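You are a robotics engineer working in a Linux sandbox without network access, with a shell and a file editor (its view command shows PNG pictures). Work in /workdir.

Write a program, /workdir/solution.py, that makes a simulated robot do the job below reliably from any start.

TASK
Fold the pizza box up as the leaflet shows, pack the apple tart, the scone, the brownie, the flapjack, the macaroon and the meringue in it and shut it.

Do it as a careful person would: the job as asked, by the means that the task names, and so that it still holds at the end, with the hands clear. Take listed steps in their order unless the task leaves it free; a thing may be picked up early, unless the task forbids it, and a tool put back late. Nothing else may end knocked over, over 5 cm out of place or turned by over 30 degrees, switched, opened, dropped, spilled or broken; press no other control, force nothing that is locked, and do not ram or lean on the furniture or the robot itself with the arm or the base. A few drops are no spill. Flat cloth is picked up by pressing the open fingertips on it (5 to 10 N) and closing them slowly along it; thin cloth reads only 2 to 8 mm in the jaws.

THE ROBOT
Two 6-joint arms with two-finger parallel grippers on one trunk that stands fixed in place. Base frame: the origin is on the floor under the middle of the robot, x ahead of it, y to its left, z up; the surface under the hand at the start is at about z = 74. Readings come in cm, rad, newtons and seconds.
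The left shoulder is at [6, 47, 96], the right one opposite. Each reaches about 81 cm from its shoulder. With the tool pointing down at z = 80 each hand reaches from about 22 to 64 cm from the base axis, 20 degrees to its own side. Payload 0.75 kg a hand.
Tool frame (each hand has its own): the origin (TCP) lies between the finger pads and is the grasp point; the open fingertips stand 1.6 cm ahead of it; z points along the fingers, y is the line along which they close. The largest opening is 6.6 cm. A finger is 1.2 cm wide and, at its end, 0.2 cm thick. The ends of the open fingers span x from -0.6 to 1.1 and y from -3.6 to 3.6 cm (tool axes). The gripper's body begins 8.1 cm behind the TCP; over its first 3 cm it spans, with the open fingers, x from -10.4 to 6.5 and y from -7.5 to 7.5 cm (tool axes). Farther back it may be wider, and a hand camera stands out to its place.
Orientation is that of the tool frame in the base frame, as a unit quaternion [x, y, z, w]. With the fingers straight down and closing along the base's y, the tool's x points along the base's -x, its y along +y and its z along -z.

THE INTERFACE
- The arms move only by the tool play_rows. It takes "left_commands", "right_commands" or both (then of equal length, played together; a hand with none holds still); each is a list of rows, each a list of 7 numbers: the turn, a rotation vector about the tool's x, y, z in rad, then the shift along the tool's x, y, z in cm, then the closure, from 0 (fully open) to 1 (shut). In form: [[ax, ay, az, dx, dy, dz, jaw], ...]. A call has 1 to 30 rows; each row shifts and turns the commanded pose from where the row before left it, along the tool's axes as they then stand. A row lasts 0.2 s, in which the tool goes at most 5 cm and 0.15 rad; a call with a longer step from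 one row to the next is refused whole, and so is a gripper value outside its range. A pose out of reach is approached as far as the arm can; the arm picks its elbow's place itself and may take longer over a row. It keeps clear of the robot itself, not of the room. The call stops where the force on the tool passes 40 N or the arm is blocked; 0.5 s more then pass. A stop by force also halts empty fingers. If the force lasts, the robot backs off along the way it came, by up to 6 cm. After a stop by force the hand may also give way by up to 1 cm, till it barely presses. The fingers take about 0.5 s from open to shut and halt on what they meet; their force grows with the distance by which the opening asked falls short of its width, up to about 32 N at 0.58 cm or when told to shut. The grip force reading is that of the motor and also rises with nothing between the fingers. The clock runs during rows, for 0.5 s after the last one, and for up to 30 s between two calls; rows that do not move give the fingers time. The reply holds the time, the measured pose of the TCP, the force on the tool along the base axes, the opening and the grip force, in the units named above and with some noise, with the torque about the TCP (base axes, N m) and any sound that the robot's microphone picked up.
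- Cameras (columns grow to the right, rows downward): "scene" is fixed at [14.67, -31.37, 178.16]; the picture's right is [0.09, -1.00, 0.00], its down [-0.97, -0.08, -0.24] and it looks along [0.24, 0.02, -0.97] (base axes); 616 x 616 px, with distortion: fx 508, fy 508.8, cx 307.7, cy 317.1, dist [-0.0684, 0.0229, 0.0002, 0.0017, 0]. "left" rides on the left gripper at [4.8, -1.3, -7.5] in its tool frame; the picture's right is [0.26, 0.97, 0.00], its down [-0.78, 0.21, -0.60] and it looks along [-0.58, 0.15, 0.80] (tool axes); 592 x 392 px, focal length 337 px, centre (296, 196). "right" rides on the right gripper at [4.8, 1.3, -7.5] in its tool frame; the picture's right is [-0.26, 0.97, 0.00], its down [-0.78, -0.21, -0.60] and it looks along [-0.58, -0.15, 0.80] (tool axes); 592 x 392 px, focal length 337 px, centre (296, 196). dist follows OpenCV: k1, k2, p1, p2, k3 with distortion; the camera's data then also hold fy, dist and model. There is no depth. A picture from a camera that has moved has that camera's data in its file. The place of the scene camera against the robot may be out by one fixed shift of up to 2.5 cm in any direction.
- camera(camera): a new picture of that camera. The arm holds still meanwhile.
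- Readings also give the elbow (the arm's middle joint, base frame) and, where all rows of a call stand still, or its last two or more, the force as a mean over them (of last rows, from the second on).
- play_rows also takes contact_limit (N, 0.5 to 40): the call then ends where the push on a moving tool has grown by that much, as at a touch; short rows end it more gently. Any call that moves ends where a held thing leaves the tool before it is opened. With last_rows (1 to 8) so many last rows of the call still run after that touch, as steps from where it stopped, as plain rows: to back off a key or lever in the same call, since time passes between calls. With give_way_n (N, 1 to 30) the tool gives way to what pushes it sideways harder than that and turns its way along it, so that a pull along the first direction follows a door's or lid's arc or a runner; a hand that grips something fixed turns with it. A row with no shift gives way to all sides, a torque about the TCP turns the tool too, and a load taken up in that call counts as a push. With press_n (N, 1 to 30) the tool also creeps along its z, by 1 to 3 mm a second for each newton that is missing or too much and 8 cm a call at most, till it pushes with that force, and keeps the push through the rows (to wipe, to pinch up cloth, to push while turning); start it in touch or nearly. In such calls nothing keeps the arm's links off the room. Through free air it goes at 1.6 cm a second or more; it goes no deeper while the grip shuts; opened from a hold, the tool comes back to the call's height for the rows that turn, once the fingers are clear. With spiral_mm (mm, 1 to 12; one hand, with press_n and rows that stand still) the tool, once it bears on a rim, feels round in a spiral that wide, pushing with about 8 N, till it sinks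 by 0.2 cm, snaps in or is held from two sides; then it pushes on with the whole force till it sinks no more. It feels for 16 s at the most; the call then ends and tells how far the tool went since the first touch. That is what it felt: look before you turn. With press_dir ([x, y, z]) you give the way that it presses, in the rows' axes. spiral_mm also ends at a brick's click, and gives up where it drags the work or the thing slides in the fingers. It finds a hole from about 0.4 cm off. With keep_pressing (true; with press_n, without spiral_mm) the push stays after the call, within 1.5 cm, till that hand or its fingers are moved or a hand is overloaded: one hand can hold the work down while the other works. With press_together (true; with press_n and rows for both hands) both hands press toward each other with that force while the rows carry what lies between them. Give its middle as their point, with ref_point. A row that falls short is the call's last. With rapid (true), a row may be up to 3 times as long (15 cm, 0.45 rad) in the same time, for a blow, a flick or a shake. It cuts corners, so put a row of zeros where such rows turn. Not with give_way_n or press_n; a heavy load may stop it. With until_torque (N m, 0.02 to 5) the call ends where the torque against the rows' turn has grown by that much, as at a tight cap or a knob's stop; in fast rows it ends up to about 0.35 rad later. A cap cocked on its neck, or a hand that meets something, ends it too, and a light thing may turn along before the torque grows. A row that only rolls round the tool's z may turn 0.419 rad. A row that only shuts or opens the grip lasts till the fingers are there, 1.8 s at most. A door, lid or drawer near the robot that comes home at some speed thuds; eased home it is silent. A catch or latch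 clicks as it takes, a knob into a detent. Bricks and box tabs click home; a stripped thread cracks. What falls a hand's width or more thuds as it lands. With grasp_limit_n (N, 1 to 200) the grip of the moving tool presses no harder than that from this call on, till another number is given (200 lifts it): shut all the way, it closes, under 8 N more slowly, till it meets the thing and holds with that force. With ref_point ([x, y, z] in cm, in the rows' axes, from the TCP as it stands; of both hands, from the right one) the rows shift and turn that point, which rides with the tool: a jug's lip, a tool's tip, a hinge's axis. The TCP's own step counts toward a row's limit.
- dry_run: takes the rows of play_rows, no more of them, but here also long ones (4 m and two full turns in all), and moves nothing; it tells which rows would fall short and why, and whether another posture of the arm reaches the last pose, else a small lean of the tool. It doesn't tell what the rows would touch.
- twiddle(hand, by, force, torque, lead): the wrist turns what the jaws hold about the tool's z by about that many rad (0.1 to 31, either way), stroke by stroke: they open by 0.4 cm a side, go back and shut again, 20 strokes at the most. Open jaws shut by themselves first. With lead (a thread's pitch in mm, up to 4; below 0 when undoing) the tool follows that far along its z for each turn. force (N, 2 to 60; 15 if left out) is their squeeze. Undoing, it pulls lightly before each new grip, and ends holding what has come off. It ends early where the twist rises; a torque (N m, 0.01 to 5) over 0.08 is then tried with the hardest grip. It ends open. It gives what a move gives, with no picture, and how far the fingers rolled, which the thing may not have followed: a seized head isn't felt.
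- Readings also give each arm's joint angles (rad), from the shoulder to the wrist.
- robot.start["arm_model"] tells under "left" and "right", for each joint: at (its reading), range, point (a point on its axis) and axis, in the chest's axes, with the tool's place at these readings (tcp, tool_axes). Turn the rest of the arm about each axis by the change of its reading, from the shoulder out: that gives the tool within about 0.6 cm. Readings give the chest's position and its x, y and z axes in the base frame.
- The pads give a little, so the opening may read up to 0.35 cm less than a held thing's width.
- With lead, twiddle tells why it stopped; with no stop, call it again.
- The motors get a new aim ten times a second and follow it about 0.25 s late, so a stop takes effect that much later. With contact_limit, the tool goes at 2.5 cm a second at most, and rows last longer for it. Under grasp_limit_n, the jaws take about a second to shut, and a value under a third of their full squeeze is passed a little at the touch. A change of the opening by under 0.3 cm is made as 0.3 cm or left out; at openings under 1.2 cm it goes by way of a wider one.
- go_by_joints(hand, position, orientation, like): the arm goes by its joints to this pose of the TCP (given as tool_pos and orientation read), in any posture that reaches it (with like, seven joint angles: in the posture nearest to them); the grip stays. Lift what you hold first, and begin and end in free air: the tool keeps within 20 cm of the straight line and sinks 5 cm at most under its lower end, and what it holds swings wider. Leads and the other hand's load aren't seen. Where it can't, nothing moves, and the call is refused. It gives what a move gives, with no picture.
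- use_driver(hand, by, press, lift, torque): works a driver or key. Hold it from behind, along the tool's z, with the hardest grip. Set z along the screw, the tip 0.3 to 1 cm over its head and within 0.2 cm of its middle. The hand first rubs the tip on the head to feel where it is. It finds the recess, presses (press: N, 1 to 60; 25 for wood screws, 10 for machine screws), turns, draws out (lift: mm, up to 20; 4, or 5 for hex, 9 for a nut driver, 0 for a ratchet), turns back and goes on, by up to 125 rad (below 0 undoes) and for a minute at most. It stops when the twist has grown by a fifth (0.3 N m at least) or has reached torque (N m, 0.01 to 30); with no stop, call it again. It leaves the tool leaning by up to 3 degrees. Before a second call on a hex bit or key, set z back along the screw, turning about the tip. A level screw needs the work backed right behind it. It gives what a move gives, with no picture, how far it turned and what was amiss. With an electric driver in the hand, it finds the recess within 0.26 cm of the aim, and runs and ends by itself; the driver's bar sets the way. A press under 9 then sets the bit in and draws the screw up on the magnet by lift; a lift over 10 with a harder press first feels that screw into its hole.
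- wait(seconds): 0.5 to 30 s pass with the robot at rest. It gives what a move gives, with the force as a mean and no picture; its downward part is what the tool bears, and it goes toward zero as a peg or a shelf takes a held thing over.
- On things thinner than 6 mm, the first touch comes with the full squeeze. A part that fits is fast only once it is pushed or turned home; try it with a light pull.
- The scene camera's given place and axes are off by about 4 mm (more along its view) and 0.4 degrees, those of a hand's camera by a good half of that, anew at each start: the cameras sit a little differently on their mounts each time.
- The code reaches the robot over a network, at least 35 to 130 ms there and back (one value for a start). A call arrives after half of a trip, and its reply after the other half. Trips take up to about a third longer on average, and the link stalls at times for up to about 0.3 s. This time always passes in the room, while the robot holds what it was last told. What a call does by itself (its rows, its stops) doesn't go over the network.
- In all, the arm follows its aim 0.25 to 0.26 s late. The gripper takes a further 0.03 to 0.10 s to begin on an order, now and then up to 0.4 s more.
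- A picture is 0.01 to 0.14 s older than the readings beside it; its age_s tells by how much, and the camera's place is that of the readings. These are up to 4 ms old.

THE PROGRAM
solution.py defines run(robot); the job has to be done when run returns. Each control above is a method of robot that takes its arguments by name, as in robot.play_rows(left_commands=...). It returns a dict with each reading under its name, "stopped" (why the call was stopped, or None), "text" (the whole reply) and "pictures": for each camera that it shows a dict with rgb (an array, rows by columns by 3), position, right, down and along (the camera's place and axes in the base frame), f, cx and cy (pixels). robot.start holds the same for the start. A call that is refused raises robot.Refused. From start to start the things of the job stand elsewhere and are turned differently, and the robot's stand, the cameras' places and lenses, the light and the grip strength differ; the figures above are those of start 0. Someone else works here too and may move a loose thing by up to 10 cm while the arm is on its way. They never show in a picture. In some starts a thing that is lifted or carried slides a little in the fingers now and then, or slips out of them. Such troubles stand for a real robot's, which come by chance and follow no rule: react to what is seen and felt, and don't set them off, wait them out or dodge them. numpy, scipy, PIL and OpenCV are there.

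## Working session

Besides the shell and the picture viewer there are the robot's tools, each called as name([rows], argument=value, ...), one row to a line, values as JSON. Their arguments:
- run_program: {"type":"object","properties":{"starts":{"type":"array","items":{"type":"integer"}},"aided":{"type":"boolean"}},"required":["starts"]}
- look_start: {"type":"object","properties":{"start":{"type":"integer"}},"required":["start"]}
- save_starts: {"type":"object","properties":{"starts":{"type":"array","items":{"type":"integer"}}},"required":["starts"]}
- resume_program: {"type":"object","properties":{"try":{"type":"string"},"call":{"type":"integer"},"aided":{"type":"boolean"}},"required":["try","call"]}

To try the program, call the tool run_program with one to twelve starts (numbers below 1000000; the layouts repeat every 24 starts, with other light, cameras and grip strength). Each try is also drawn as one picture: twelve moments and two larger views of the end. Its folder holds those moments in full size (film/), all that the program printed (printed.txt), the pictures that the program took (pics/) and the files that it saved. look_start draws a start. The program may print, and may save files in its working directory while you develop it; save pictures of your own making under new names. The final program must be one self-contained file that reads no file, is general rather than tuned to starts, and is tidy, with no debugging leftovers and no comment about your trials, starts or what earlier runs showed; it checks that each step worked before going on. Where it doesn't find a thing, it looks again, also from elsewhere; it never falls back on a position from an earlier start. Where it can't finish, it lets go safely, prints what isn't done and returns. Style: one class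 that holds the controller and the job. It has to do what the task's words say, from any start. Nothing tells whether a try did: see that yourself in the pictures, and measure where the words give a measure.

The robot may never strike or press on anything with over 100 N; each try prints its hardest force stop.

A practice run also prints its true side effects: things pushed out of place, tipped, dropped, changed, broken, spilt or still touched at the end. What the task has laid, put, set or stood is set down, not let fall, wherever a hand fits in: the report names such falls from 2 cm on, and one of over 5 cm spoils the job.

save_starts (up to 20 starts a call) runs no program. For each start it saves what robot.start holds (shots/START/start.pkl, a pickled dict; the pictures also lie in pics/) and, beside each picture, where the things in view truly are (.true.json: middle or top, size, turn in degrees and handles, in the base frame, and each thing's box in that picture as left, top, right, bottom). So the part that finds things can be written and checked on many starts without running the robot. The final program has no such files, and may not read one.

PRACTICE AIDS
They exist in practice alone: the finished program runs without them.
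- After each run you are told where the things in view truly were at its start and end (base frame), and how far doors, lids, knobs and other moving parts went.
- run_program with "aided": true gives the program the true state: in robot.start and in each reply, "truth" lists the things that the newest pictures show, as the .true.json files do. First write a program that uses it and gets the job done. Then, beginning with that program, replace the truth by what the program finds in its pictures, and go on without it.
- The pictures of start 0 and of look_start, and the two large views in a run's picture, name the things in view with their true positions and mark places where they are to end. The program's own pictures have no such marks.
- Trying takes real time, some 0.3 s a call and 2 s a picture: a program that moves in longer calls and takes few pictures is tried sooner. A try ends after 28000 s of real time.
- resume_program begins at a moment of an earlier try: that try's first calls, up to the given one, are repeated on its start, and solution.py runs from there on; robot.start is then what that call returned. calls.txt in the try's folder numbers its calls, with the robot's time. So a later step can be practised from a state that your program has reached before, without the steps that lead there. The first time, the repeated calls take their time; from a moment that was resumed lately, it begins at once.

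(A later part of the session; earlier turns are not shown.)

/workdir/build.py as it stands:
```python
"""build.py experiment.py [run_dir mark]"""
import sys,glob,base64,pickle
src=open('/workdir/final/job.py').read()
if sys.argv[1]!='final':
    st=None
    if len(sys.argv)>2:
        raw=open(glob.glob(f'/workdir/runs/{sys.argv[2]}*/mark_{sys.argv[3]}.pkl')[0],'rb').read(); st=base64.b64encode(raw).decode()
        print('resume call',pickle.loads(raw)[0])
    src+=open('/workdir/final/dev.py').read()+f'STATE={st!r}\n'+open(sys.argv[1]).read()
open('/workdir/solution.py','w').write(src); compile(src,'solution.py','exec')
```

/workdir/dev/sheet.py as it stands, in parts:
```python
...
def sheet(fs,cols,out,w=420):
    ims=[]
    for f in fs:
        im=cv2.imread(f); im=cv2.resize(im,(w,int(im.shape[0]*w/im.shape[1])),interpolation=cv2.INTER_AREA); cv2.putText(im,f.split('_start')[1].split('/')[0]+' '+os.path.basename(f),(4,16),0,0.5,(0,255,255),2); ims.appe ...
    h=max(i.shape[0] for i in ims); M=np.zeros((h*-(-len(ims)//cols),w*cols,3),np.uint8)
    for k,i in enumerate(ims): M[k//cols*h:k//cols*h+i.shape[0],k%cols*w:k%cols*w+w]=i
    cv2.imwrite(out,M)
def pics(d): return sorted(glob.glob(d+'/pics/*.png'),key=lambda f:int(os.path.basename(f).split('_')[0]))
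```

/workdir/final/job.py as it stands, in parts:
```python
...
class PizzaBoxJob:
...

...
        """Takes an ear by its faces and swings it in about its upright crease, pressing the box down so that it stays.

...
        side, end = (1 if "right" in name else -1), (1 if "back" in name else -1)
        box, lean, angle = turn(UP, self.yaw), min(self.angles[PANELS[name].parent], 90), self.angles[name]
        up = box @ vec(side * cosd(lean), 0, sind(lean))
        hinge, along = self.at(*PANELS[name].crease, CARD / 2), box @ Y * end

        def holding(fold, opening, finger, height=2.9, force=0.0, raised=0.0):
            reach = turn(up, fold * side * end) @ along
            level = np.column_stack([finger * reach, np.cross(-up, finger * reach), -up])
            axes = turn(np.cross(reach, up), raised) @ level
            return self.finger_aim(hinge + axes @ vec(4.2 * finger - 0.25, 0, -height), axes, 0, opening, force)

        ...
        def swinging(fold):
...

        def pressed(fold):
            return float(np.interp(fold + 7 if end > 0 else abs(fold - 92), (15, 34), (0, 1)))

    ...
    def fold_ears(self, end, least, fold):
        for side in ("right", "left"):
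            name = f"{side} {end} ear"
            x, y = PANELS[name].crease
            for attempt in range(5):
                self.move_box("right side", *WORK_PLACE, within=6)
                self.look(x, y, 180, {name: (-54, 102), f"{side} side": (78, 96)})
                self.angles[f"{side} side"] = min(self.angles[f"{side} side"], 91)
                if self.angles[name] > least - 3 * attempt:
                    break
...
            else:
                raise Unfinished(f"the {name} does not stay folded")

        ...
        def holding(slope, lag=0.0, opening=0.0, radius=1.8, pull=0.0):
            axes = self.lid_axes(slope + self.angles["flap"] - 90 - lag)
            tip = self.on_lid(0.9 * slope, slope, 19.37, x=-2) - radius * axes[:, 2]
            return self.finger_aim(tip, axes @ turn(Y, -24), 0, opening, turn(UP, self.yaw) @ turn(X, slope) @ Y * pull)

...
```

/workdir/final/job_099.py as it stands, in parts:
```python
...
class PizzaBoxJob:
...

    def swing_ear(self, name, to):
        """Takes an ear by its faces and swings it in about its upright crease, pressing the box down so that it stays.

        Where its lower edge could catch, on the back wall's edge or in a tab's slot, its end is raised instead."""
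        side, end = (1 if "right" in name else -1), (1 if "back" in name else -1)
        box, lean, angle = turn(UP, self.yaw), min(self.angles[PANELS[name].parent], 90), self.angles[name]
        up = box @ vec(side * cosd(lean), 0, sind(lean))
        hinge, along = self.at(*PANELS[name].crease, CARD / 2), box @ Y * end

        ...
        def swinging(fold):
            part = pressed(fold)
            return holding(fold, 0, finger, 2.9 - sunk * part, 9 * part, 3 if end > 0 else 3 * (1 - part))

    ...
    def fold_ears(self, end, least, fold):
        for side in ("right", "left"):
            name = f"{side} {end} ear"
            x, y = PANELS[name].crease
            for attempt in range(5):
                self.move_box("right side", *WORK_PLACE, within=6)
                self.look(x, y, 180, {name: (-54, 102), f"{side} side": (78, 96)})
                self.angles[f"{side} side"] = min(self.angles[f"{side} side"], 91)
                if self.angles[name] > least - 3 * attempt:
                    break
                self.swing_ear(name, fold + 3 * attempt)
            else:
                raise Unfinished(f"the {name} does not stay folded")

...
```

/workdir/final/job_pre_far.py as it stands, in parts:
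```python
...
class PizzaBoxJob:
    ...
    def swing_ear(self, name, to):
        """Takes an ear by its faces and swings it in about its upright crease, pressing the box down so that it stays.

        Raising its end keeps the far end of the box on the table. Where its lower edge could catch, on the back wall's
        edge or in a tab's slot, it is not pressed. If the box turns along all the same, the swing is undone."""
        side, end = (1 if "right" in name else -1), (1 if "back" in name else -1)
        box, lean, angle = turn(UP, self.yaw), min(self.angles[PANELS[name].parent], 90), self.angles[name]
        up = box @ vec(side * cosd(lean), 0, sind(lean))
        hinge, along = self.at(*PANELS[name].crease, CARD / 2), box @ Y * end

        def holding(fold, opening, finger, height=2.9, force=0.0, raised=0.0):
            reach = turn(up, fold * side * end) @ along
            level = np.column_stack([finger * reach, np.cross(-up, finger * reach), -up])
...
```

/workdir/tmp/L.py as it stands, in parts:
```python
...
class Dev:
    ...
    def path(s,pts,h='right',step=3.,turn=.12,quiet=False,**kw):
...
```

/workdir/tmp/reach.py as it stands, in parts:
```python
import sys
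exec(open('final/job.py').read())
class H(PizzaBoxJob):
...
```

```bash
cd /workdir && python3 - <<'E'
s=open('final/job.py').read()
def rep(a,b):
    global s
    assert s.count(a)==1,a
    s=s.replace(a,b)
if 'end_up' not in s:
    rep('def swing_ear(self, name, to):','def swing_ear(self, name, to, end_up):')
    rep('''        Raising its end keeps the far end of the box on the table. Where its lower edge could catch, on the back wall's
        edge or in a tab's slot, it is not pressed. If the box turns along all the same, the swing is undone."""''',
    '''        Where its lower edge could catch, on the back wall's edge or in a tab's slot, its end is raised instead; end_up
        raises it from the outset, which bears on the far end of the box. If the box turns along, the swing is undone."""''')
    rep('''            part = pressed(fold)
            return holding(fold, 0, finger, 2.9 - sunk * part, 9 * part, 3 if end > 0 or fold < 92 else 3 * (1 - part))''',
    '''            part, raised = pressed(fold), end > 0 or (end_up and fold < 92)
            return holding(fold, 0, finger, 2.9 - sunk * part, 9 * part, 3 if raised else 3 * (1 - part))''')
    rep('self.swing_ear(name, fold + 3 * attempt)','self.swing_ear(name, fold + 3 * attempt, end_up=attempt % 2 == 1)')
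    open('final/job.py','w').write(s)
E
awk 'length>120{print FILENAME": "FNR": "length}' final/job.py; diff final/job_099.py final/job.py
```

```text
final/job.py: 1054: 121
27a28,31
> EASY_REACH, FULL_REACH = 0.1, 0.04      # rad that the joints keep from their stops: as a rule, and at the least
> # Where a pastry that lies far off is set down on its way to the box, best first.
> STOPOVERS = [*itertools.product((36, 31, 40, 44, 48), (-2, -6, 2)),
>              *sorted(itertools.product(range(44, 61, 2), range(-10, 9, 2)), key=sum)]
789a794,798
>     def box_turned(self):
>         """How far the scene camera sees the box turned from where it was last found; 0 if it does not make it out."""
>         fit = self.search_box(self.view("scene"), self.angles, EARS, 20, 75)
>         return abs(wrap(heading(fit.pose[0][:, 0]) - self.yaw)) if fit.quality > 0.4 else 0.0
> 
1041c1050
<     def swing_ear(self, name, to):
---
>     def swing_ear(self, name, to, end_up):
1044c1053,1054
<         Where its lower edge could catch, on the back wall's edge or in a tab's slot, its end is raised instead."""
---
>         Where its lower edge could catch, on the back wall's edge or in a tab's slot, its end is raised instead; end_up
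>         raises it from the outset, which bears on the far end of the box. If the box turns along, the swing is undone."""
1061,1062c1071,1072
<             part = pressed(fold)
<             return holding(fold, 0, finger, 2.9 - sunk * part, 9 * part, 3 if end > 0 else 3 * (1 - part))
---
>             part, raised = pressed(fold), end > 0 or (end_up and fold < 92)
>             return holding(fold, 0, finger, 2.9 - sunk * part, 9 * part, 3 if raised else 3 * (1 - part))
1075a1086,1090
>             swung = chunk[-1] - angle
>             if 0 < swung < 90 and chunk[-1] > chunk[0] and self.box_turned() > 14 + 0.4 * swung:
>                 rest = angle
>                 self.persist(*map(swinging, np.linspace(chunk[-1], rest, 12)))
>                 break
1228c1243
<                 self.swing_ear(name, fold + 3 * attempt)
---
>                 self.swing_ear(name, fold + 3 * attempt, end_up=attempt % 2 == 1)
1387c1402
<     def reachable(self, spot, axes, hand):
---
>     def reachable(self, spot, axes, hand, margin):
1390c1405
<         return all(joint_margin(q) > 0.1 and q[2] > 0.42 and q[4] > 0.25 for q in postures)
---
>         return all(joint_margin(q) > margin and q[2] > 0.42 and q[4] > 2.5 * margin for q in postures)
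1392c1407
<     def best_grasp(self, name, hands, tilts):
---
>     def best_grasp(self, name, hands, tilts, margin=EASY_REACH):
1401c1416
<                 if self.reachable(spot, axes, hand):
---
>                 if self.reachable(spot, axes, hand, margin):
1463c1478,1479
<         grasp = near if near and near.cost < 45 else self.best_grasp(name, HANDS, range(15, 46, 3))
---
>         grasp = near if near and near.cost < 45 else self.best_grasp(name, HANDS, range(15, 43, 3))
>         grasp = grasp or self.best_grasp(name, HANDS, range(30, 55, 2), FULL_REACH)
1478,1479c1494,1497
<         spots = [spot for spot in (vec(x, y, TABLE) for x in (36, 31, 40, 44, 48) for y in (-2, -6, 2))
<                  if self.reachable(spot, self.grasp_axes(facing(spot), grasp.tilt), grasp.hand)]
---
>         farthest = math.dist(pastry.spot, shoulder("right")) - 1
>         spots = [spot for margin in (EASY_REACH, FULL_REACH) for spot in (vec(x, y, TABLE) for x, y in STOPOVERS)
>                  if (spot[0] <= 40 or math.dist(spot, shoulder("right")) < farthest)
>                  and self.reachable(spot, self.grasp_axes(facing(spot), grasp.tilt), grasp.hand, margin)]
```

```bash
cd /workdir && python3 - <<'E'
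s=open('final/job.py').read()
a='''raises it from the outset, which bears on the far end of the box. If the box turns along, the swing is undone."""'''
b='''raises it from the outset, to bear on the far end of the box. If the box turns along, the swing is undone."""'''
assert s.count(a)==1
open('final/job.py','w').write(s.replace(a,b))
E
awk 'length>120' final/job.py; python3 build.py final && cmp solution.py final/job.py && cp final/job.py final/job_102.py && python3 -m pyflakes solution.py 2>&1 | head; python3 tmp/hops.py solution.py v
```

```text
python3.13: No module named pyflakes
layout 94: [10 11  9  9 10 11 11  9  9 11  9 11 11 10  9  9  9 10 11  9]
loops 0 unreachable 0 max picks 11 least room [ 9.9 10.9 11.1 11.4 11.4 11.4 11.4 11.4]
```

run_program(starts=[117,118,119,106])

```text
start 117: the program ran to its end; ended at 2469 s after 1479 calls; force stops 3, the hardest at 54 N; side effects: none; picture: runs/102_start117/film.png
truly, at the start (base frame, cm): pizza box middle [51.6, -34.2, 74.1], turned -176.0 degrees; apple tart middle [39.5, 8.8, 74.9], turned -104.0 degrees; pizza box inside top [51.6, -34.3, 74.3], turned -176.0 degrees; scone middle [37.5, -5.3, 75.2], turned -58.0 degrees; brownie middle [48.5, 5.8, 75.0], turned -65.0 degrees; flapjack middle [49.4, -6.0, 74.9], turned 5.0 degrees; macaroon middle [59.3, 2.0, 75.2], turned -88.0 degrees; meringue middle [56.2, -7.2, 75.2], turned -90.0 degrees; pizza box right front ear middle [38.6, -22.3, 74.1], turned to -0.0 degrees (shut 90.0, open 0.0); pizza box front wall middle [50.7, -21.5, 74.1], turned to -0.0 degrees (shut 90.0, open 0.0); pizza box wall top middle [50.5, -18.7, 74.1], turned to -0.0 degrees (shut 90.0, open 0.0); pizza box inner wall middle [50.3,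 -15.9, 74.1], turned to 0.0 degrees (shut 90.0, open 0.0); pizza box right side middle [39.4, -35.0, 74.1], turned to 0.0 degrees (shut 90.0, open 0.0); pizza box left front ear middle [62.8, -20.6, 74.1], turned to -0.0 degrees (shut 90.0, open 0.0); pizza box left side middle [63.7, -33.3, 74.1], turned to 0.0 degrees (shut 90.0, open 0.0); pizza box right back ear middle [40.4, -47.6, 74.1], turned to 0.0 degrees (shut 90.0, open 0.0)
truly, at the end (base frame, cm): pizza box middle [40.3, -12.2, 74.1], turned -176.0 degrees; apple tart middle [34.7, -8.8, 75.2], turned -168.0 degrees; pizza box inside top [40.3, -12.4, 74.3], turned -176.0 degrees; scone middle [35.2, -16.9, 75.5], turned -96.0 degrees; brownie middle [40.0, -8.7, 75.3], turned -88.0 degrees; flapjack middle [40.5, -16.3, 75.2], turned 4.0 degrees; macaroon middle [46.1, -8.6, 75.5], turned -144.0 degrees; meringue middle [46.2, -16.7, 75.5], turned -135.0 degrees; pizza box lid flap middle [39.8, -5.4, 91.1], turned to -10.5 degrees (shut 90.0, open 0.0); pizza box wall top middle [39.6, -2.4, 79.1], turned to 90.9 degrees (shut 90.0, open 0.0); pizza box front wall middle [39.5, -2.1, 76.7], turned to 89.4 degrees (shut 90.0, open 0.0); pizza box inner wall middle [39.6, -2.8, 76.7], turned to 88.3 degrees (shut 90.0, open 0.0)
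truly, parts that move: pizza box right front ear turns from 90 (shut) to 0 (open) degrees: -0 at the start, -65.4 to 154.1 on the way, 89.6 at the end; pizza box front wall turns from 90 (shut) to 0 (open) degrees: -0 at the start, -4.8 to 91.7 on the way, 89.4 at the end; pizza box wall top turns from 90 (shut) to 0 (open) degrees: -0 at the start, -0.3 to 91 on the way, 90.9 at the end; pizza box inner wall turns from 90 (shut) to 0 (open) degrees: 0 at the start, 0 to 110.5 on the way, 88.3 at the end; pizza box right side turns from 90 (shut) to 0 (open) degrees: 0 at the start, 0 to 157.3 on the way, 89.7 at the end; pizza box left front ear turns from 90 (shut) to 0 (open) degrees: -0 at the start, -37.7 to 154.5 on the way, 85.9 at the end; pizza box left side turns from 90 (shut) to 0 (open) degrees: 0 at the start, 0 to 151.1 on the way, 91.4 at the end; pizza box right back ear turns from 90 (shut) to 0 (open) degrees: 0 at the start, -65.4 to 149 on the way, 89.1 at the end
Not done: shutting the box: the lid does not stay shut.

start 118: the program ran to its end; ended at 2073 s after 1331 calls; force stops 2, the hardest at 41 N; side effects: none; picture: runs/102_start118/film.png
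truly, at the start (base frame, cm): pizza box middle [42.5, -31.9, 74.1], turned 163.0 degrees; apple tart middle [40.3, 5.2, 74.9], turned -60.0 degrees; pizza box inside top [42.4, -32.0, 74.3], turned 163.0 degrees; scone middle [37.2, -6.4, 75.2], turned -32.0 degrees; brownie middle [47.5, 8.1, 75.0], turned -94.0 degrees; flapjack middle [49.7, -3.9, 74.9], turned -16.0 degrees; macaroon middle [59.3, 3.2, 75.2], turned -105.0 degrees; meringue middle [60.7, -3.7, 75.2], turned -101.0 degrees; pizza box right side middle [30.9, -28.2, 74.1], turned to 0.0 degrees (shut 90.0, open 0.0); pizza box front wall middle [46.3, -19.8, 74.1], turned to -0.0 degrees (shut 90.0, open 0.0); pizza box back wall middle [38.7, -43.9, 74.1], turned to -0.0 degrees (shut 90.0, open 0.0); pizza box left side middle [54.1, -35.5, 74.1], turned to 0.0 degrees (shut 90.0, open 0.0); pizza box wall top middle [47.1, -17.0, 74.1], turned to -0.0 degrees (shut 90.0, open 0.0); pizza box right front ear middle [34.7, -16.1, 74.1], turned to -0.0 degrees (shut 90.0, open 0.0); pizza box right back ear middle [27.1, -40.3, 74.1], turned to 0.0 degrees (shut 90.0, open 0.0); pizza box inner wall middle [48.0, -14.4, 74.1], turned to 0.0 degrees (shut 90.0, open 0.0)
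truly, at the end (base frame, cm): pizza box middle [38.7, -9.5, 74.1], turned -170.0 degrees; apple tart middle [45.1, -12.9, 75.2], turned -110.0 degrees; pizza box inside top [38.7, -9.6, 74.3], turned -170.0 degrees; scone middle [34.0, -14.8, 75.5], turned -68.0 degrees; brownie middle [32.6, -7.1, 75.3], turned -170.0 degrees; flapjack middle [39.3, -13.9, 75.2], turned -80.0 degrees; macaroon middle [43.8, -4.8, 75.5], turned -171.0 degrees; meringue middle [38.5, -5.9, 75.5], turned -136.0 degrees; pizza box wall top middle [36.9, 0.2, 79.2], turned to 89.6 degrees (shut 90.0, open 0.0); pizza box front wall middle [36.9, 0.6, 76.7], turned to 89.4 degrees (shut 90.0, open 0.0); pizza box inner wall middle [37.0, -0.1, 76.7], turned to 89.5 degrees (shut 90.0, open 0.0)
truly, parts that move: pizza box right side turns from 90 (shut) to 0 (open) degrees: 0 at the start, 0 to 160.8 on the way, 90.4 at the end; pizza box front wall turns from 90 (shut) to 0 (open) degrees: -0 at the start, -1.2 to 91.1 on the way, 89.4 at the end; pizza box back wall turns from 90 (shut) to 0 (open) degrees: -0 at the start, -1.1 to 90.5 on the way, 87.6 at the end; pizza box left side turns from 90 (shut) to 0 (open) degrees: 0 at the start, 0 to 158.5 on the way, 90.9 at the end; pizza box wall top turns from 90 (shut) to 0 (open) degrees: -0 at the start, -0 to 89.9 on the way, 89.6 at the end; pizza box right front ear turns from 90 (shut) to 0 (open) degrees: -0 at the start, -75.9 to 154.7 on the way, 89.6 at the end; pizza box right back ear turns from 90 (shut) to 0 (open) degrees: 0 at the start, -76.4 to 154.3 on the way, 89.5 at the end; pizza box inner wall turns from 90 (shut) to 0 (open) degrees: 0 at the start, -0.2 to 114.4 on the way, 89.5 at the end
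The box is folded, packed and shut.

start 119: the program ran to its end; ended at 1848 s after 1166 calls; force stops 1, the hardest at 40 N; side effects: none; picture: runs/102_start119/film.png
truly, at the start (base frame, cm): pizza box middle [41.7, -35.1, 74.1], turned 152.0 degrees; apple tart middle [42.0, 11.0, 74.9], turned -66.0 degrees; pizza box inside top [41.6, -35.3, 74.3], turned 152.0 degrees; scone middle [32.5, -9.0, 75.2], turned -44.0 degrees; brownie middle [43.1, 2.2, 75.0], turned -71.0 degrees; flapjack middle [43.7, -5.0, 74.9], turned -27.0 degrees; macaroon middle [61.8, -6.1, 75.2], turned -124.0 degrees; meringue middle [52.9, -10.7, 75.2], turned -114.0 degrees; folded green t-shirt middle [40.6, 86.1, 77.0], turned -89.0 degrees; folded blue t-shirt middle [41.1, 86.6, 75.0], turned -91.0 degrees; pizza box right side middle [30.9, -29.5, 74.1], turned to 0.0 degrees (shut 90.0, open 0.0); pizza box right front ear middle [36.9, -18.2, 74.1], turned to -0.0 degrees (shut 90.0, open 0.0); pizza box front wall middle [47.6, -23.9, 74.1], turned to -0.0 degrees (shut 90.0, open 0.0); pizza box wall top middle [48.9, -21.4, 74.1], turned to -0.0 degrees (shut 90.0, open 0.0); pizza box right back ear middle [25.1, -40.7, 74.1], turned to 0.0 degrees (shut 90.0, open 0.0); pizza box inner wall middle [50.2, -18.9, 74.1], turned to 0.0 degrees (shut 90.0, open 0.0)
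truly, at the end (base frame, cm): pizza box middle [41.0, -10.5, 74.1], turned -171.0 degrees; apple tart middle [40.4, -6.8, 75.2], turned -129.0 degrees; pizza box inside top [41.0, -10.7, 74.3], turned -171.0 degrees; scone middle [36.1, -15.6, 75.5], turned -94.0 degrees; brownie middle [35.0, -7.6, 75.3], turned -82.0 degrees; flapjack middle [41.4, -14.7, 75.2], turned 8.0 degrees; macaroon middle [45.6, -6.1, 75.5], turned -141.0 degrees; meringue middle [47.0, -13.9, 75.5], turned -151.0 degrees; pizza box wall top middle [39.5, -0.8, 79.2], turned to 87.4 degrees (shut 90.0, open 0.0); pizza box front wall middle [39.4, -0.4, 76.7], turned to 89.4 degrees (shut 90.0, open 0.0); pizza box inner wall middle [39.5, -1.1, 76.7], turned to 91.8 degrees (shut 90.0, open 0.0); pizza box lid flap middle [39.6, -1.6, 76.4], turned to 85.8 degrees (shut 90.0, open 0.0)
truly, parts that move: pizza box right side turns from 90 (shut) to 0 (open) degrees: 0 at the start, 0 to 160.3 on the way, 89.6 at the end; pizza box right front ear turns from 90 (shut) to 0 (open) degrees: -0 at the start, -76.3 to 154.4 on the way, 89.6 at the end; pizza box front wall turns from 90 (shut) to 0 (open) degrees: -0 at the start, -0.1 to 95.9 on the way, 89.4 at the end; pizza box wall top turns from 90 (shut) to 0 (open) degrees: -0 at the start, -1 to 87.7 on the way, 87.4 at the end; pizza box right back ear turns from 90 (shut) to 0 (open) degrees: 0 at the start, -76.2 to 172 on the way, 90 at the end; pizza box inner wall turns from 90 (shut) to 0 (open) degrees: 0 at the start, -0.1 to 120.3 on the way, 91.8 at the end; pizza box back wall turns from 90 (shut) to 0 (open) degrees: -0 at the start, -1 to 90.5 on the way, 87.9 at the end; pizza box left side turns from 90 (shut) to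 0 (open) degrees: 0 at the start, 0 to 160.8 on the way, 90.8 at the end
The box is folded, packed and shut.

start 106: the program ran to its end; ended at 2073 s after 1273 calls; force stops 4, the hardest at 43 N; side effects: none; picture: runs/102_start106/film.png
truly, at the start (base frame, cm): pizza box middle [42.9, -32.9, 74.1], turned -171.0 degrees; apple tart middle [40.4, 8.7, 74.9], turned -96.0 degrees; pizza box inside top [42.9, -33.1, 74.3], turned -171.0 degrees; scone middle [40.4, -1.0, 75.2], turned -65.0 degrees; brownie middle [50.5, 8.3, 75.0], turned -85.0 degrees; flapjack middle [48.3, -5.8, 74.9], turned -29.0 degrees; macaroon middle [61.3, 4.9, 75.2], turned -75.0 degrees; meringue middle [58.9, -11.4, 75.2], turned -103.0 degrees; pizza box right side middle [30.9, -34.8, 74.1], turned to 0.0 degrees (shut 90.0, open 0.0); pizza box back wall middle [44.9, -45.4, 74.1], turned to -0.0 degrees (shut 90.0, open 0.0); pizza box front wall middle [40.9, -20.4, 74.1], turned to -0.0 degrees (shut 90.0, open 0.0); pizza box right back ear middle [32.9, -47.3, 74.1], turned to 0.0 degrees (shut 90.0, open 0.0); pizza box left side middle [54.9, -31.0, 74.1], turned to 0.0 degrees (shut 90.0, open 0.0); pizza box right front ear middle [28.9, -22.2, 74.1], turned to -0.0 degrees (shut 90.0, open 0.0); pizza box wall top middle [40.4, -17.6, 74.1], turned to -0.0 degrees (shut 90.0, open 0.0); pizza box left back ear middle [56.8, -43.5, 74.1], turned to 0.0 degrees (shut 90.0, open 0.0)
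truly, at the end (base frame, cm): pizza box middle [39.6, -8.4, 74.1], turned -170.0 degrees; apple tart middle [39.4, -5.2, 75.2], turned -162.0 degrees; pizza box inside top [39.6, -8.6, 74.3], turned -170.0 degrees; scone middle [35.0, -13.5, 75.5], turned -101.0 degrees; brownie middle [45.0, -5.0, 75.3], turned -175.0 degrees; flapjack middle [33.8, -5.5, 75.2], turned -171.0 degrees; macaroon middle [40.3, -10.5, 75.5], turned -118.0 degrees; meringue middle [46.8, -12.9, 75.5], turned -127.0 degrees; pizza box wall top middle [37.8, 1.3, 79.2], turned to 89.8 degrees (shut 90.0, open 0.0); pizza box front wall middle [37.8, 1.6, 76.7], turned to 89.4 degrees (shut 90.0, open 0.0); pizza box inner wall middle [37.9, 0.9, 76.7], turned to 89.4 degrees (shut 90.0, open 0.0); pizza box lid flap middle [38.0, 0.5, 76.4], turned to 85.4 degrees (shut 90.0, open 0.0)
truly, parts that move: pizza box right side turns from 90 (shut) to 0 (open) degrees: 0 at the start, 0 to 161.7 on the way, 90.8 at the end; pizza box back wall turns from 90 (shut) to 0 (open) degrees: -0 at the start, -0.9 to 90.5 on the way, 87.6 at the end; pizza box front wall turns from 90 (shut) to 0 (open) degrees: -0 at the start, -1.2 to 91.6 on the way, 89.4 at the end; pizza box right back ear turns from 90 (shut) to 0 (open) degrees: 0 at the start, -78.9 to 152.7 on the way, 89.5 at the end; pizza box left side turns from 90 (shut) to 0 (open) degrees: 0 at the start, 0 to 161.4 on the way, 89.6 at the end; pizza box right front ear turns from 90 (shut) to 0 (open) degrees: -0 at the start, -78.9 to 151.6 on the way, 89.6 at the end; pizza box wall top turns from 90 (shut) to 0 (open) degrees: -0 at the start, -0 to 90.1 on the way, 89.8 at the end; pizza box left back ear turns from 90 (shut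) to 0 (open) degrees: 0 at the start, -78.9 to 149.7 on the way, 89.4 at the end
The box is folded, packed and shut.
```

```bash
cd /workdir && ls runs/102_start117/pics | tail -40 | tr '\n' ' '; ls runs/102_start117/film; tail -230 runs/102_start117/calls.txt | cut -c1-90 | grep -v "play_rows$\|wait$" | tail -70; cat dev/sheet.py
```

```text
821_scene.json 821_scene.png 824_right.json 824_right.png 836_scene.json 836_scene.png 839_right.json 839_right.png 852_scene.json 852_scene.png 855_right.json 855_right.png 868_scene.json 868_scene.png 871_right.json 871_right.png 872_scene.json 872_scene.png 876_right.json 876_right.png 904_scene.json 904_scene.png 907_right.json 907_right.png 931_scene.json 931_scene.png 934_right.json 934_right.png 948_scene.json 948_scene.png 951_right.json 951_right.png 965_scene.json 965_scene.png 968_right.json 968_right.png 969_scene.json 969_scene.png 972_right.json 972_right.png 00_0s.png
01_367s.png
02_596s.png
03_976s.png
04_1086s.png
05_1288s.png
06_1408s.png
07_1577s.png
08_1830s.png
09_2126s.png
10_2323s.png
11_2469s.png
1250 2027.9 s camera
1282 2095.9 s camera
1285 2099.0 s camera
1288 2103.8 s camera
1291 2106.9 s camera
1294 2112.4 s camera
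1297 2117.8 s camera
1300 2126.0 s camera
1303 2132.3 s camera
1331 2185.2 s camera
1333 2190.5 s camera
1336 2196.8 s camera
1365 2251.7 s camera
1367 2256.9 s camera
1370 2263.2 s camera
1400 2317.9 s camera
1402 2323.2 s camera
1405 2329.4 s camera
1435 2383.7 s camera
1437 2388.9 s camera
1440 2395.3 s camera
1469 2449.2 s camera
1471 2454.4 s camera
1474 2460.7 s camera
import cv2,numpy as np,glob,os
def sheet(fs,cols,out,w=420):
    ims=[]
    for f in fs:
        im=cv2.imread(f); im=cv2.resize(im,(w,int(im.shape[0]*w/im.shape[1])),interpolation=cv2.INTER_AREA); cv2.putText(im,f.split('_start')[1].split('/')[0]+' '+os.path.basename(f),(4,16),0,0.5,(0,255,255),2); ims.append(im)
    h=max(i.shape[0] for i in ims); M=np.zeros((h*-(-len(ims)//cols),w*cols,3),np.uint8)
    for k,i in enumerate(ims): M[k//cols*h:k//cols*h+i.shape[0],k%cols*w:k%cols*w+w]=i
    cv2.imwrite(out,M)
def pics(d): return sorted(glob.glob(d+'/pics/*.png'),key=lambda f:int(os.path.basename(f).split('_')[0]))
```

View /workdir/runs/102_start117/film.png

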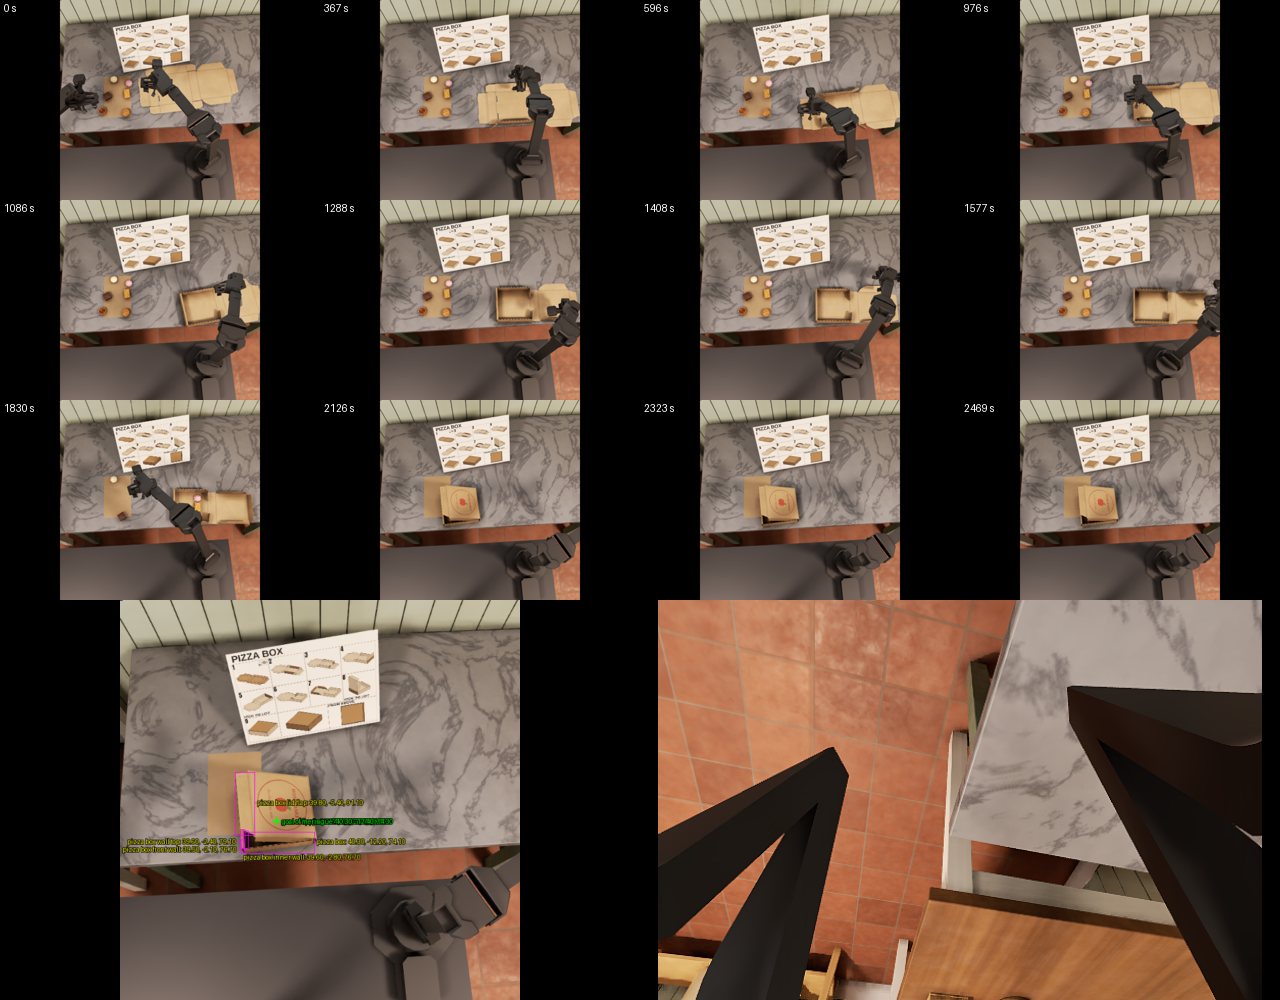

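```bash
cd /workdir && python3 - <<'E'
import sys; sys.path.insert(0,'dev')
from sheet import *
fs=pics('runs/102_start117'); print([os.path.basename(f)[:-4] for f in fs[-45:]])
sel=[f for f in fs if int(os.path.basename(f).split('_')[0]) in (1250,1282,1285,1288,1291,1294,1297,1300,1303,1331,1333,1336)]
if sel: sheet(sel,4,'tmp/s117.png',w=400)
print(len(sel))
E
awk '$1>=1195 && $1<=1337' runs/102_start117/calls.txt | cut -c1-150 | grep -v "play_rows$" | tr '\n' ';'; grep -n "def stand_up" -A22 solution.py
```

```text
['1087_right', '1102_right', '1117_right', '1131_right', '1148_left', '1163_right', '1178_left', '1195_right', '1211_left', '1226_right', '1242_scene', '1243_scene', '1252_scene', '1253_scene', '1256_right', '1260_left', '1263_left', '1266_left', '1269_left', '1272_left', '1275_left', '1293_right', '1326_right', '1329_right', '1332_right', '1335_right', '1338_right', '1341_right', '1344_scene', '1347_right', '1375_right', '1377_scene', '1380_right', '1409_right', '1411_scene', '1414_right', '1444_right', '1446_scene', '1449_right', '1479_right', '1481_scene', '1484_right', '1513_right', '1515_scene', '1518_right']
0
1199 1911.8 s camera;1200 1912.9 s camera;1209 1941.7 s camera;1210 1942.0 s camera;1212 1948.5 s wait;1213 1948.6 s camera;1216 1958.2 s wait;1217 1958.3 s camera;1219 1964.1 s wait;1220 1964.2 s camera;1222 1968.0 s wait;1223 1968.1 s camera;1225 1975.6 s wait;1226 1975.7 s camera;1228 1981.0 s wait;1229 1981.1 s camera;1231 1986.1 s wait;1232 1986.3 s camera;1245 2017.8 s wait;1249 2027.7 s wait;1250 2027.9 s camera;1278 2087.7 s wait;1281 2095.8 s wait;1282 2095.9 s camera;1284 2098.9 s wait;1285 2099.0 s camera;1287 2103.6 s wait;1288 2103.8 s camera;1290 2106.7 s wait;1291 2106.9 s camera;1293 2112.3 s wait;1294 2112.4 s camera;1296 2117.6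 s wait;1297 2117.8 s camera;1300 2126.0 s camera;1302 2132.2 s wait;1303 2132.3 s camera;1327 2176.9 s wait;1330 2185.1 s wait;1331 2185.2 s camera;1333 2190.5 s camera;1335 2196.7 s wait;1336 2196.8 s camera;1200:    def stand_up(self, name, least, fold, lean=45):
1201-        """Creases a panel so far that it stays at an angle of least or more by itself."""
1202-        self.look_along(name)
1203-        for _ in range(10):
1204-            angle = self.angles[name]
1205-            if angle >= least:
1206-                return
1207-            if angle < 33:
1208-                self.prise(name, max(angle, 0), to=min(fold, 105))
1209-                self.look_along(name, {name: (0, 72)})
1210-            else:
1211-                self.fold_over(name, angle, fold, lean)
1212-                fold, least = (fold + 3, least - 2) if angle > 0.8 * least else (fold, least)
1213-                self.look_along(name, {name: (24, 99)}, standing=True)
1214-        raise Unfinished(f"the {name} does not stay up")
1215-
1216-    def move_box(self, side, x, y, yaw, within=2.0):
1217-        """Slides the box to a place unless it is near it; tells whether it had to."""
1218-        for attempt in range(5):
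1219-            if np.linalg.norm(self.centre[:2] - (x, y)) < within and abs(wrap(self.yaw - yaw)) < 2 + within:
1220-                return attempt > 0
1221-            if not attempt:
1222-                self.find_box()
```

```bash
cd /workdir && python3 - <<'E'
import sys; sys.path.insert(0,'dev')
from sheet import *
fs=pics('runs/102_start117')
sel=[f for f in fs if int(os.path.basename(f).split('_')[0]) in (1253,1256,1272,1293,1326,1329,1332,1338,1344,1347,1375,1380)]
sheet(sel,4,'tmp/s117.png',w=440)
E
```

```text
(no output)
```

View /workdir/tmp/s117.png

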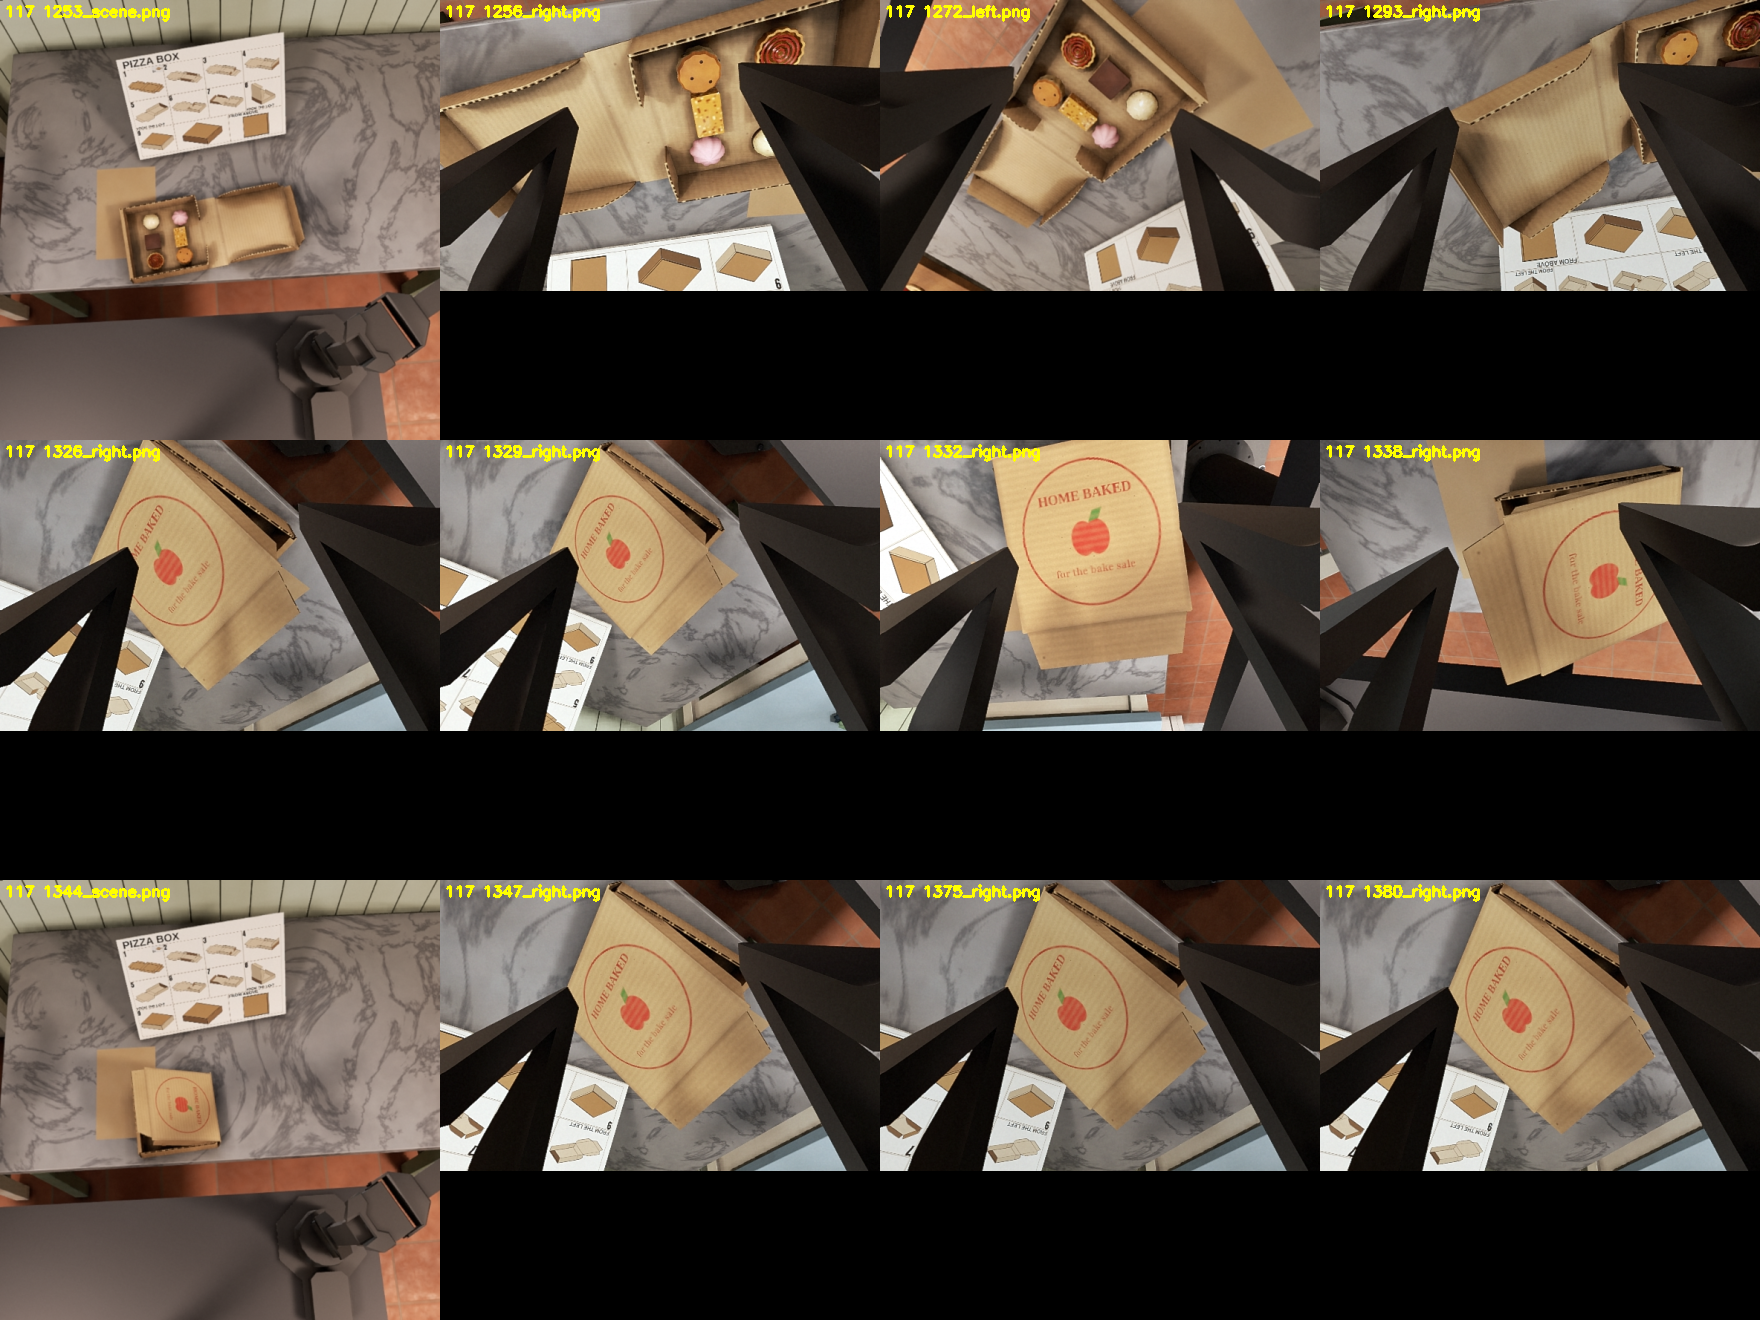

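```bash
cd /workdir && python3 - <<'E'
import sys; sys.path.insert(0,'dev')
from sheet import *
fs=[]
for s in (118,119,106):
    fs+=[sorted(glob.glob(f'runs/102_start{s}/film/*.png'))[0],sorted(glob.glob(f'runs/102_start{s}/film/*.png'))[-1],[f for f in pics(f'runs/102_start{s}') if 'right' in f][-1]]
sheet(fs,3,'tmp/end102.png',w=360)
E
sed -n '/^class PizzaBoxJob/,/def joints/p' solution.py; sed -n '/def box_turned/,/def stance/p' solution.py | head -110; cat runs/102_start117/pics/1256_right.json; python3 -c "
import sys; sys.path.insert(0,'dev')
from sheet import *
print([os.path.basename(f)[:-4] for f in pics('runs/102_start117')[:22]])"; grep -n "def pinhole" -A16 solution.py
```

```text
class PizzaBoxJob:
    """The controller of both arms and the job that they do."""

    def __init__(self, robot):
        self.robot, self.reading, self.clicks = robot, robot.start, 0
        self.centre, self.yaw, self.angles = vec(45, -30, TABLE), 0.0, dict.fromkeys(PANELS, 0.0)
        self.scene_pose = {}                    # the scene camera's place and axes, once they are measured
        self.loose, self.packed = {}, {}        # the pastries on the table, and the places of those in the box
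        self.closure = dict.fromkeys(HANDS, 0.0)
        self.errors = {hand: np.zeros(len(ARM_DOUBT)) for hand in HANDS}
        self.drag = {hand: np.zeros(6) for hand in HANDS}       # which way each joint last moved
        scene_camera = vec(*self.reading["pictures"]["scene"]["position"])
        self.parking = {hand: parking_poses(hand, scene_camera) for hand in HANDS}
        self.goal, self.command, self.was, self.mount = {}, {}, {}, {}
        for hand in HANDS:
            place, axes = self.read_pose(hand)
            self.mount[hand] = pinhole(self.reading["pictures"][hand]).seen_from(axes, place)
            self.was[hand] = self.joints(hand)
            self.rebase(hand)

    # ---------------------------------------------------------------- the arms

    def listen(self, reply):
        """Counts the clicks that a reply tells of, and passes the reply on."""
        self.clicks += reply["text"].count("click")
        return reply

    def read_pose(self, hand):
        return (np.array(self.reading[hand + "_tool_pos"], float),
                Rotation.from_quat(self.reading[hand + "_orientation"]).as_matrix())

    def joints(self, hand="right"):
    def box_turned(self):
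        """How far the scene camera sees the box turned from where it was last found; 0 if it does not make it out."""
        fit = self.search_box(self.view("scene"), self.angles, EARS, 20, 75)
        return abs(wrap(heading(fit.pose[0][:, 0]) - self.yaw)) if fit.quality > 0.4 else 0.0

    def sight_box(self, view, hand, count):
        """The box's edges in the picture of an arm that has been measured by only so many others."""
        doubt = vec(1.5, 1.5, 0.7, 4, 4, 5) / min(1 + count, 3)
        poses = [(turn(UP, self.yaw), self.centre + off) for off in (NEAR[:1] if count else NEAR)]
        return max((self.fit_box(view, self.fingertip(0, hand), pose, self.angles, [], doubt, (40, 24, 12, 6, 4, 4))
                    for pose in poses), key=lambda fit: fit.quality)

    def calibrate(self, hand, wanted, foci, sight):
        """Learns how far an arm and its camera are from their readings, from pictures of known things at these foci."""
        sightings, missed, box_doubt = [], 0, 2 if hand == "right" else 0.01

        def misfit(unknown):
            errors, (x, y, yaw) = unknown[:-3] * ARM_DOUBT, unknown[-3:]
            pose = turn(UP, self.yaw + yaw), self.centre + vec(x, y, 0)
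            gaps = []
            for q, seen in sightings:
                camera = self.mount[hand]._replace(**self.camera_pose(q, hand, errors)).seen_from(*pose)
                gaps.append(np.sum((camera.pixels(seen.points) - seen.pixels) * seen.normals, axis=1))
            return np.concatenate([*(np.arcsinh(gap) / 2 for gap in gaps), unknown[:-3], unknown[-3:] / box_doubt])

        for number in range(600):
            focus = self.at(*foci[number % len(foci)])
            roll = heading(focus - shoulder(hand)) + wrap(137.5 * number, 250)
            lean = turn(turn(UP, 97 * number) @ X, (0, 25, 12)[number % 3])
            height = (24, 15, 20, 13)[number % 4] if sightings else 26
            view = self.view_of(focus, lean @ turn(UP, roll) @ DOWN, hand, height)
            if view is None:
                continue
            fit = sight(view, hand, len(sightings))
            if fit.quality < 0.55:
                missed += 1
                if missed > 10:
                    break
                if missed % 3 == 0 and hand == "right":
                    self.find_box()
                    sightings = []
                continue
            sightings.append((self.joints(hand), fit))
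            unknown = np.concatenate([self.errors[hand] / ARM_DOUBT, np.zeros(3)])
            unknown = optimize.least_squares(misfit, unknown).x
            self.errors[hand] = unknown[:-3] * ARM_DOUBT
            self.centre, self.yaw = self.centre + vec(*unknown[-3:-1], 0), self.yaw + unknown[-1]
            if len(sightings) == wanted:
                return
        if len(sightings) < 3:
            raise Unfinished(f"the {hand} hand's camera made out too little")

    def take_bearings(self):
        """Finds the flat blank and measures the right arm and the scene camera against it, while it lies still."""
        foci = (0, 12), (0, -14), (8, 14), (-8, -12), (8, -12), (-8, 14), (0, 30)
        self.find_box()
        for _ in range(4):
            before = self.centre, self.yaw
            self.calibrate("right", 8, foci, self.sight_box)
            centre, yaw = self.centre, self.yaw
            view, fit = self.find_box(by_hand=False)
            if np.linalg.norm(self.centre - before[0]) < 0.3 and abs(wrap(self.yaw - before[1])) < 0.6:
                seen = view.seen_from(*fit.pose)
                self.scene_pose = {"place": centre + turn(UP, yaw) @ seen.place, "axes": turn(UP, yaw) @ seen.axes}
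                self.centre, self.yaw = centre, yaw
                return
        raise Unfinished("the blank does not lie still")

    # ---------------------------------------------------------------- moves that fold card

    def crease(self, name):
        """A point of a panel's crease on the table, the way out along the flat panel, and the panel's width."""
        (x, y), out, width = PANELS[name].crease, PANELS[name].out, PANELS[name].width
        return self.at(x, y), turn(UP, self.yaw + out) @ X, width

    def stance(self, hinge, out, least, most, leans=(0, 8, -8, 16, -16, 24, -24)):
{"position": [25.5, -18.85, 100.19], "right": [0.0407, 0.9945, -0.0958], "down": [0.7856, 0.0274, 0.6181], "along": [0.6174, -0.1004, -0.7802], "f": 337.1, "cx": 296.0, "cy": 196.0, "age_s": 0.118}['000_scene', '000_left', '000_right', '004_scene', '007_right', '011_right', '015_right', '018_right', '022_right', '025_right', '029_right', '033_right', '036_scene', '037_scene', '041_right', '062_scene', '065_right', '100_scene', '103_right', '132_scene', '135_right', '149_scene']
275:def pinhole(picture):
276-    """The picture without its lens's distortion, as the logarithm of each colour."""
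277-    f, centre = picture["f"], vec(picture["cx"], picture["cy"])
278-    rgb = np.ascontiguousarray(picture["rgb"], np.float32)
279-    if "dist" in picture:
280-        lens, plain = (np.array([[f, 0, centre[0]], [0, fy, centre[1]], [0, 0, 1]]) for fy in (picture["fy"], f))
281-        rgb = cv2.undistort(rgb, lens, np.array(picture["dist"], float), None, plain)
282-    axes = Rotation.from_matrix(np.column_stack([picture[name] for name in ("right", "down", "along")])).as_matrix()
283-    return View(np.log(cv2.GaussianBlur(rgb, (0, 0), 0.8) + 6), np.array(picture["position"], float), axes, f, centre)
284-
285-
286-class View(NamedTuple):
287-    """A picture, with its camera's place, axes and lens."""
288-    colours: np.ndarray
289-    place: np.ndarray
290-    axes: np.ndarray
291-    f: float
```

View /workdir/tmp/end102.png

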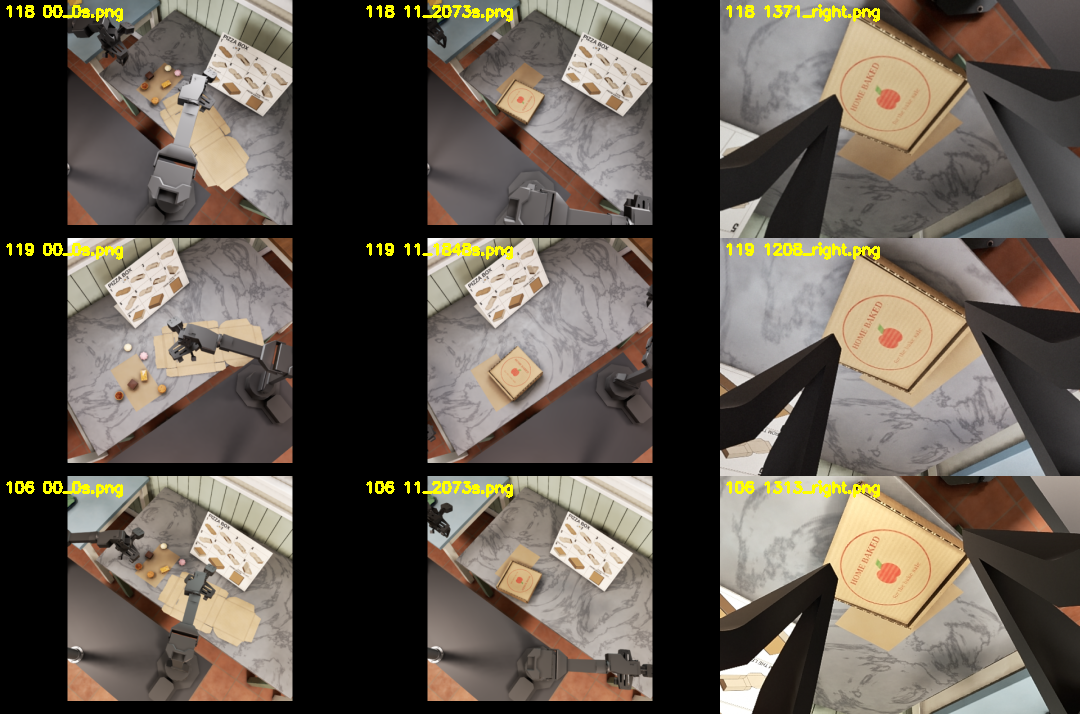

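save_starts(starts=[117])

```text
shots/117: start.pkl, pics/000_scene.true.json, pics/000_right.true.json, pics/000_left.true.json
```

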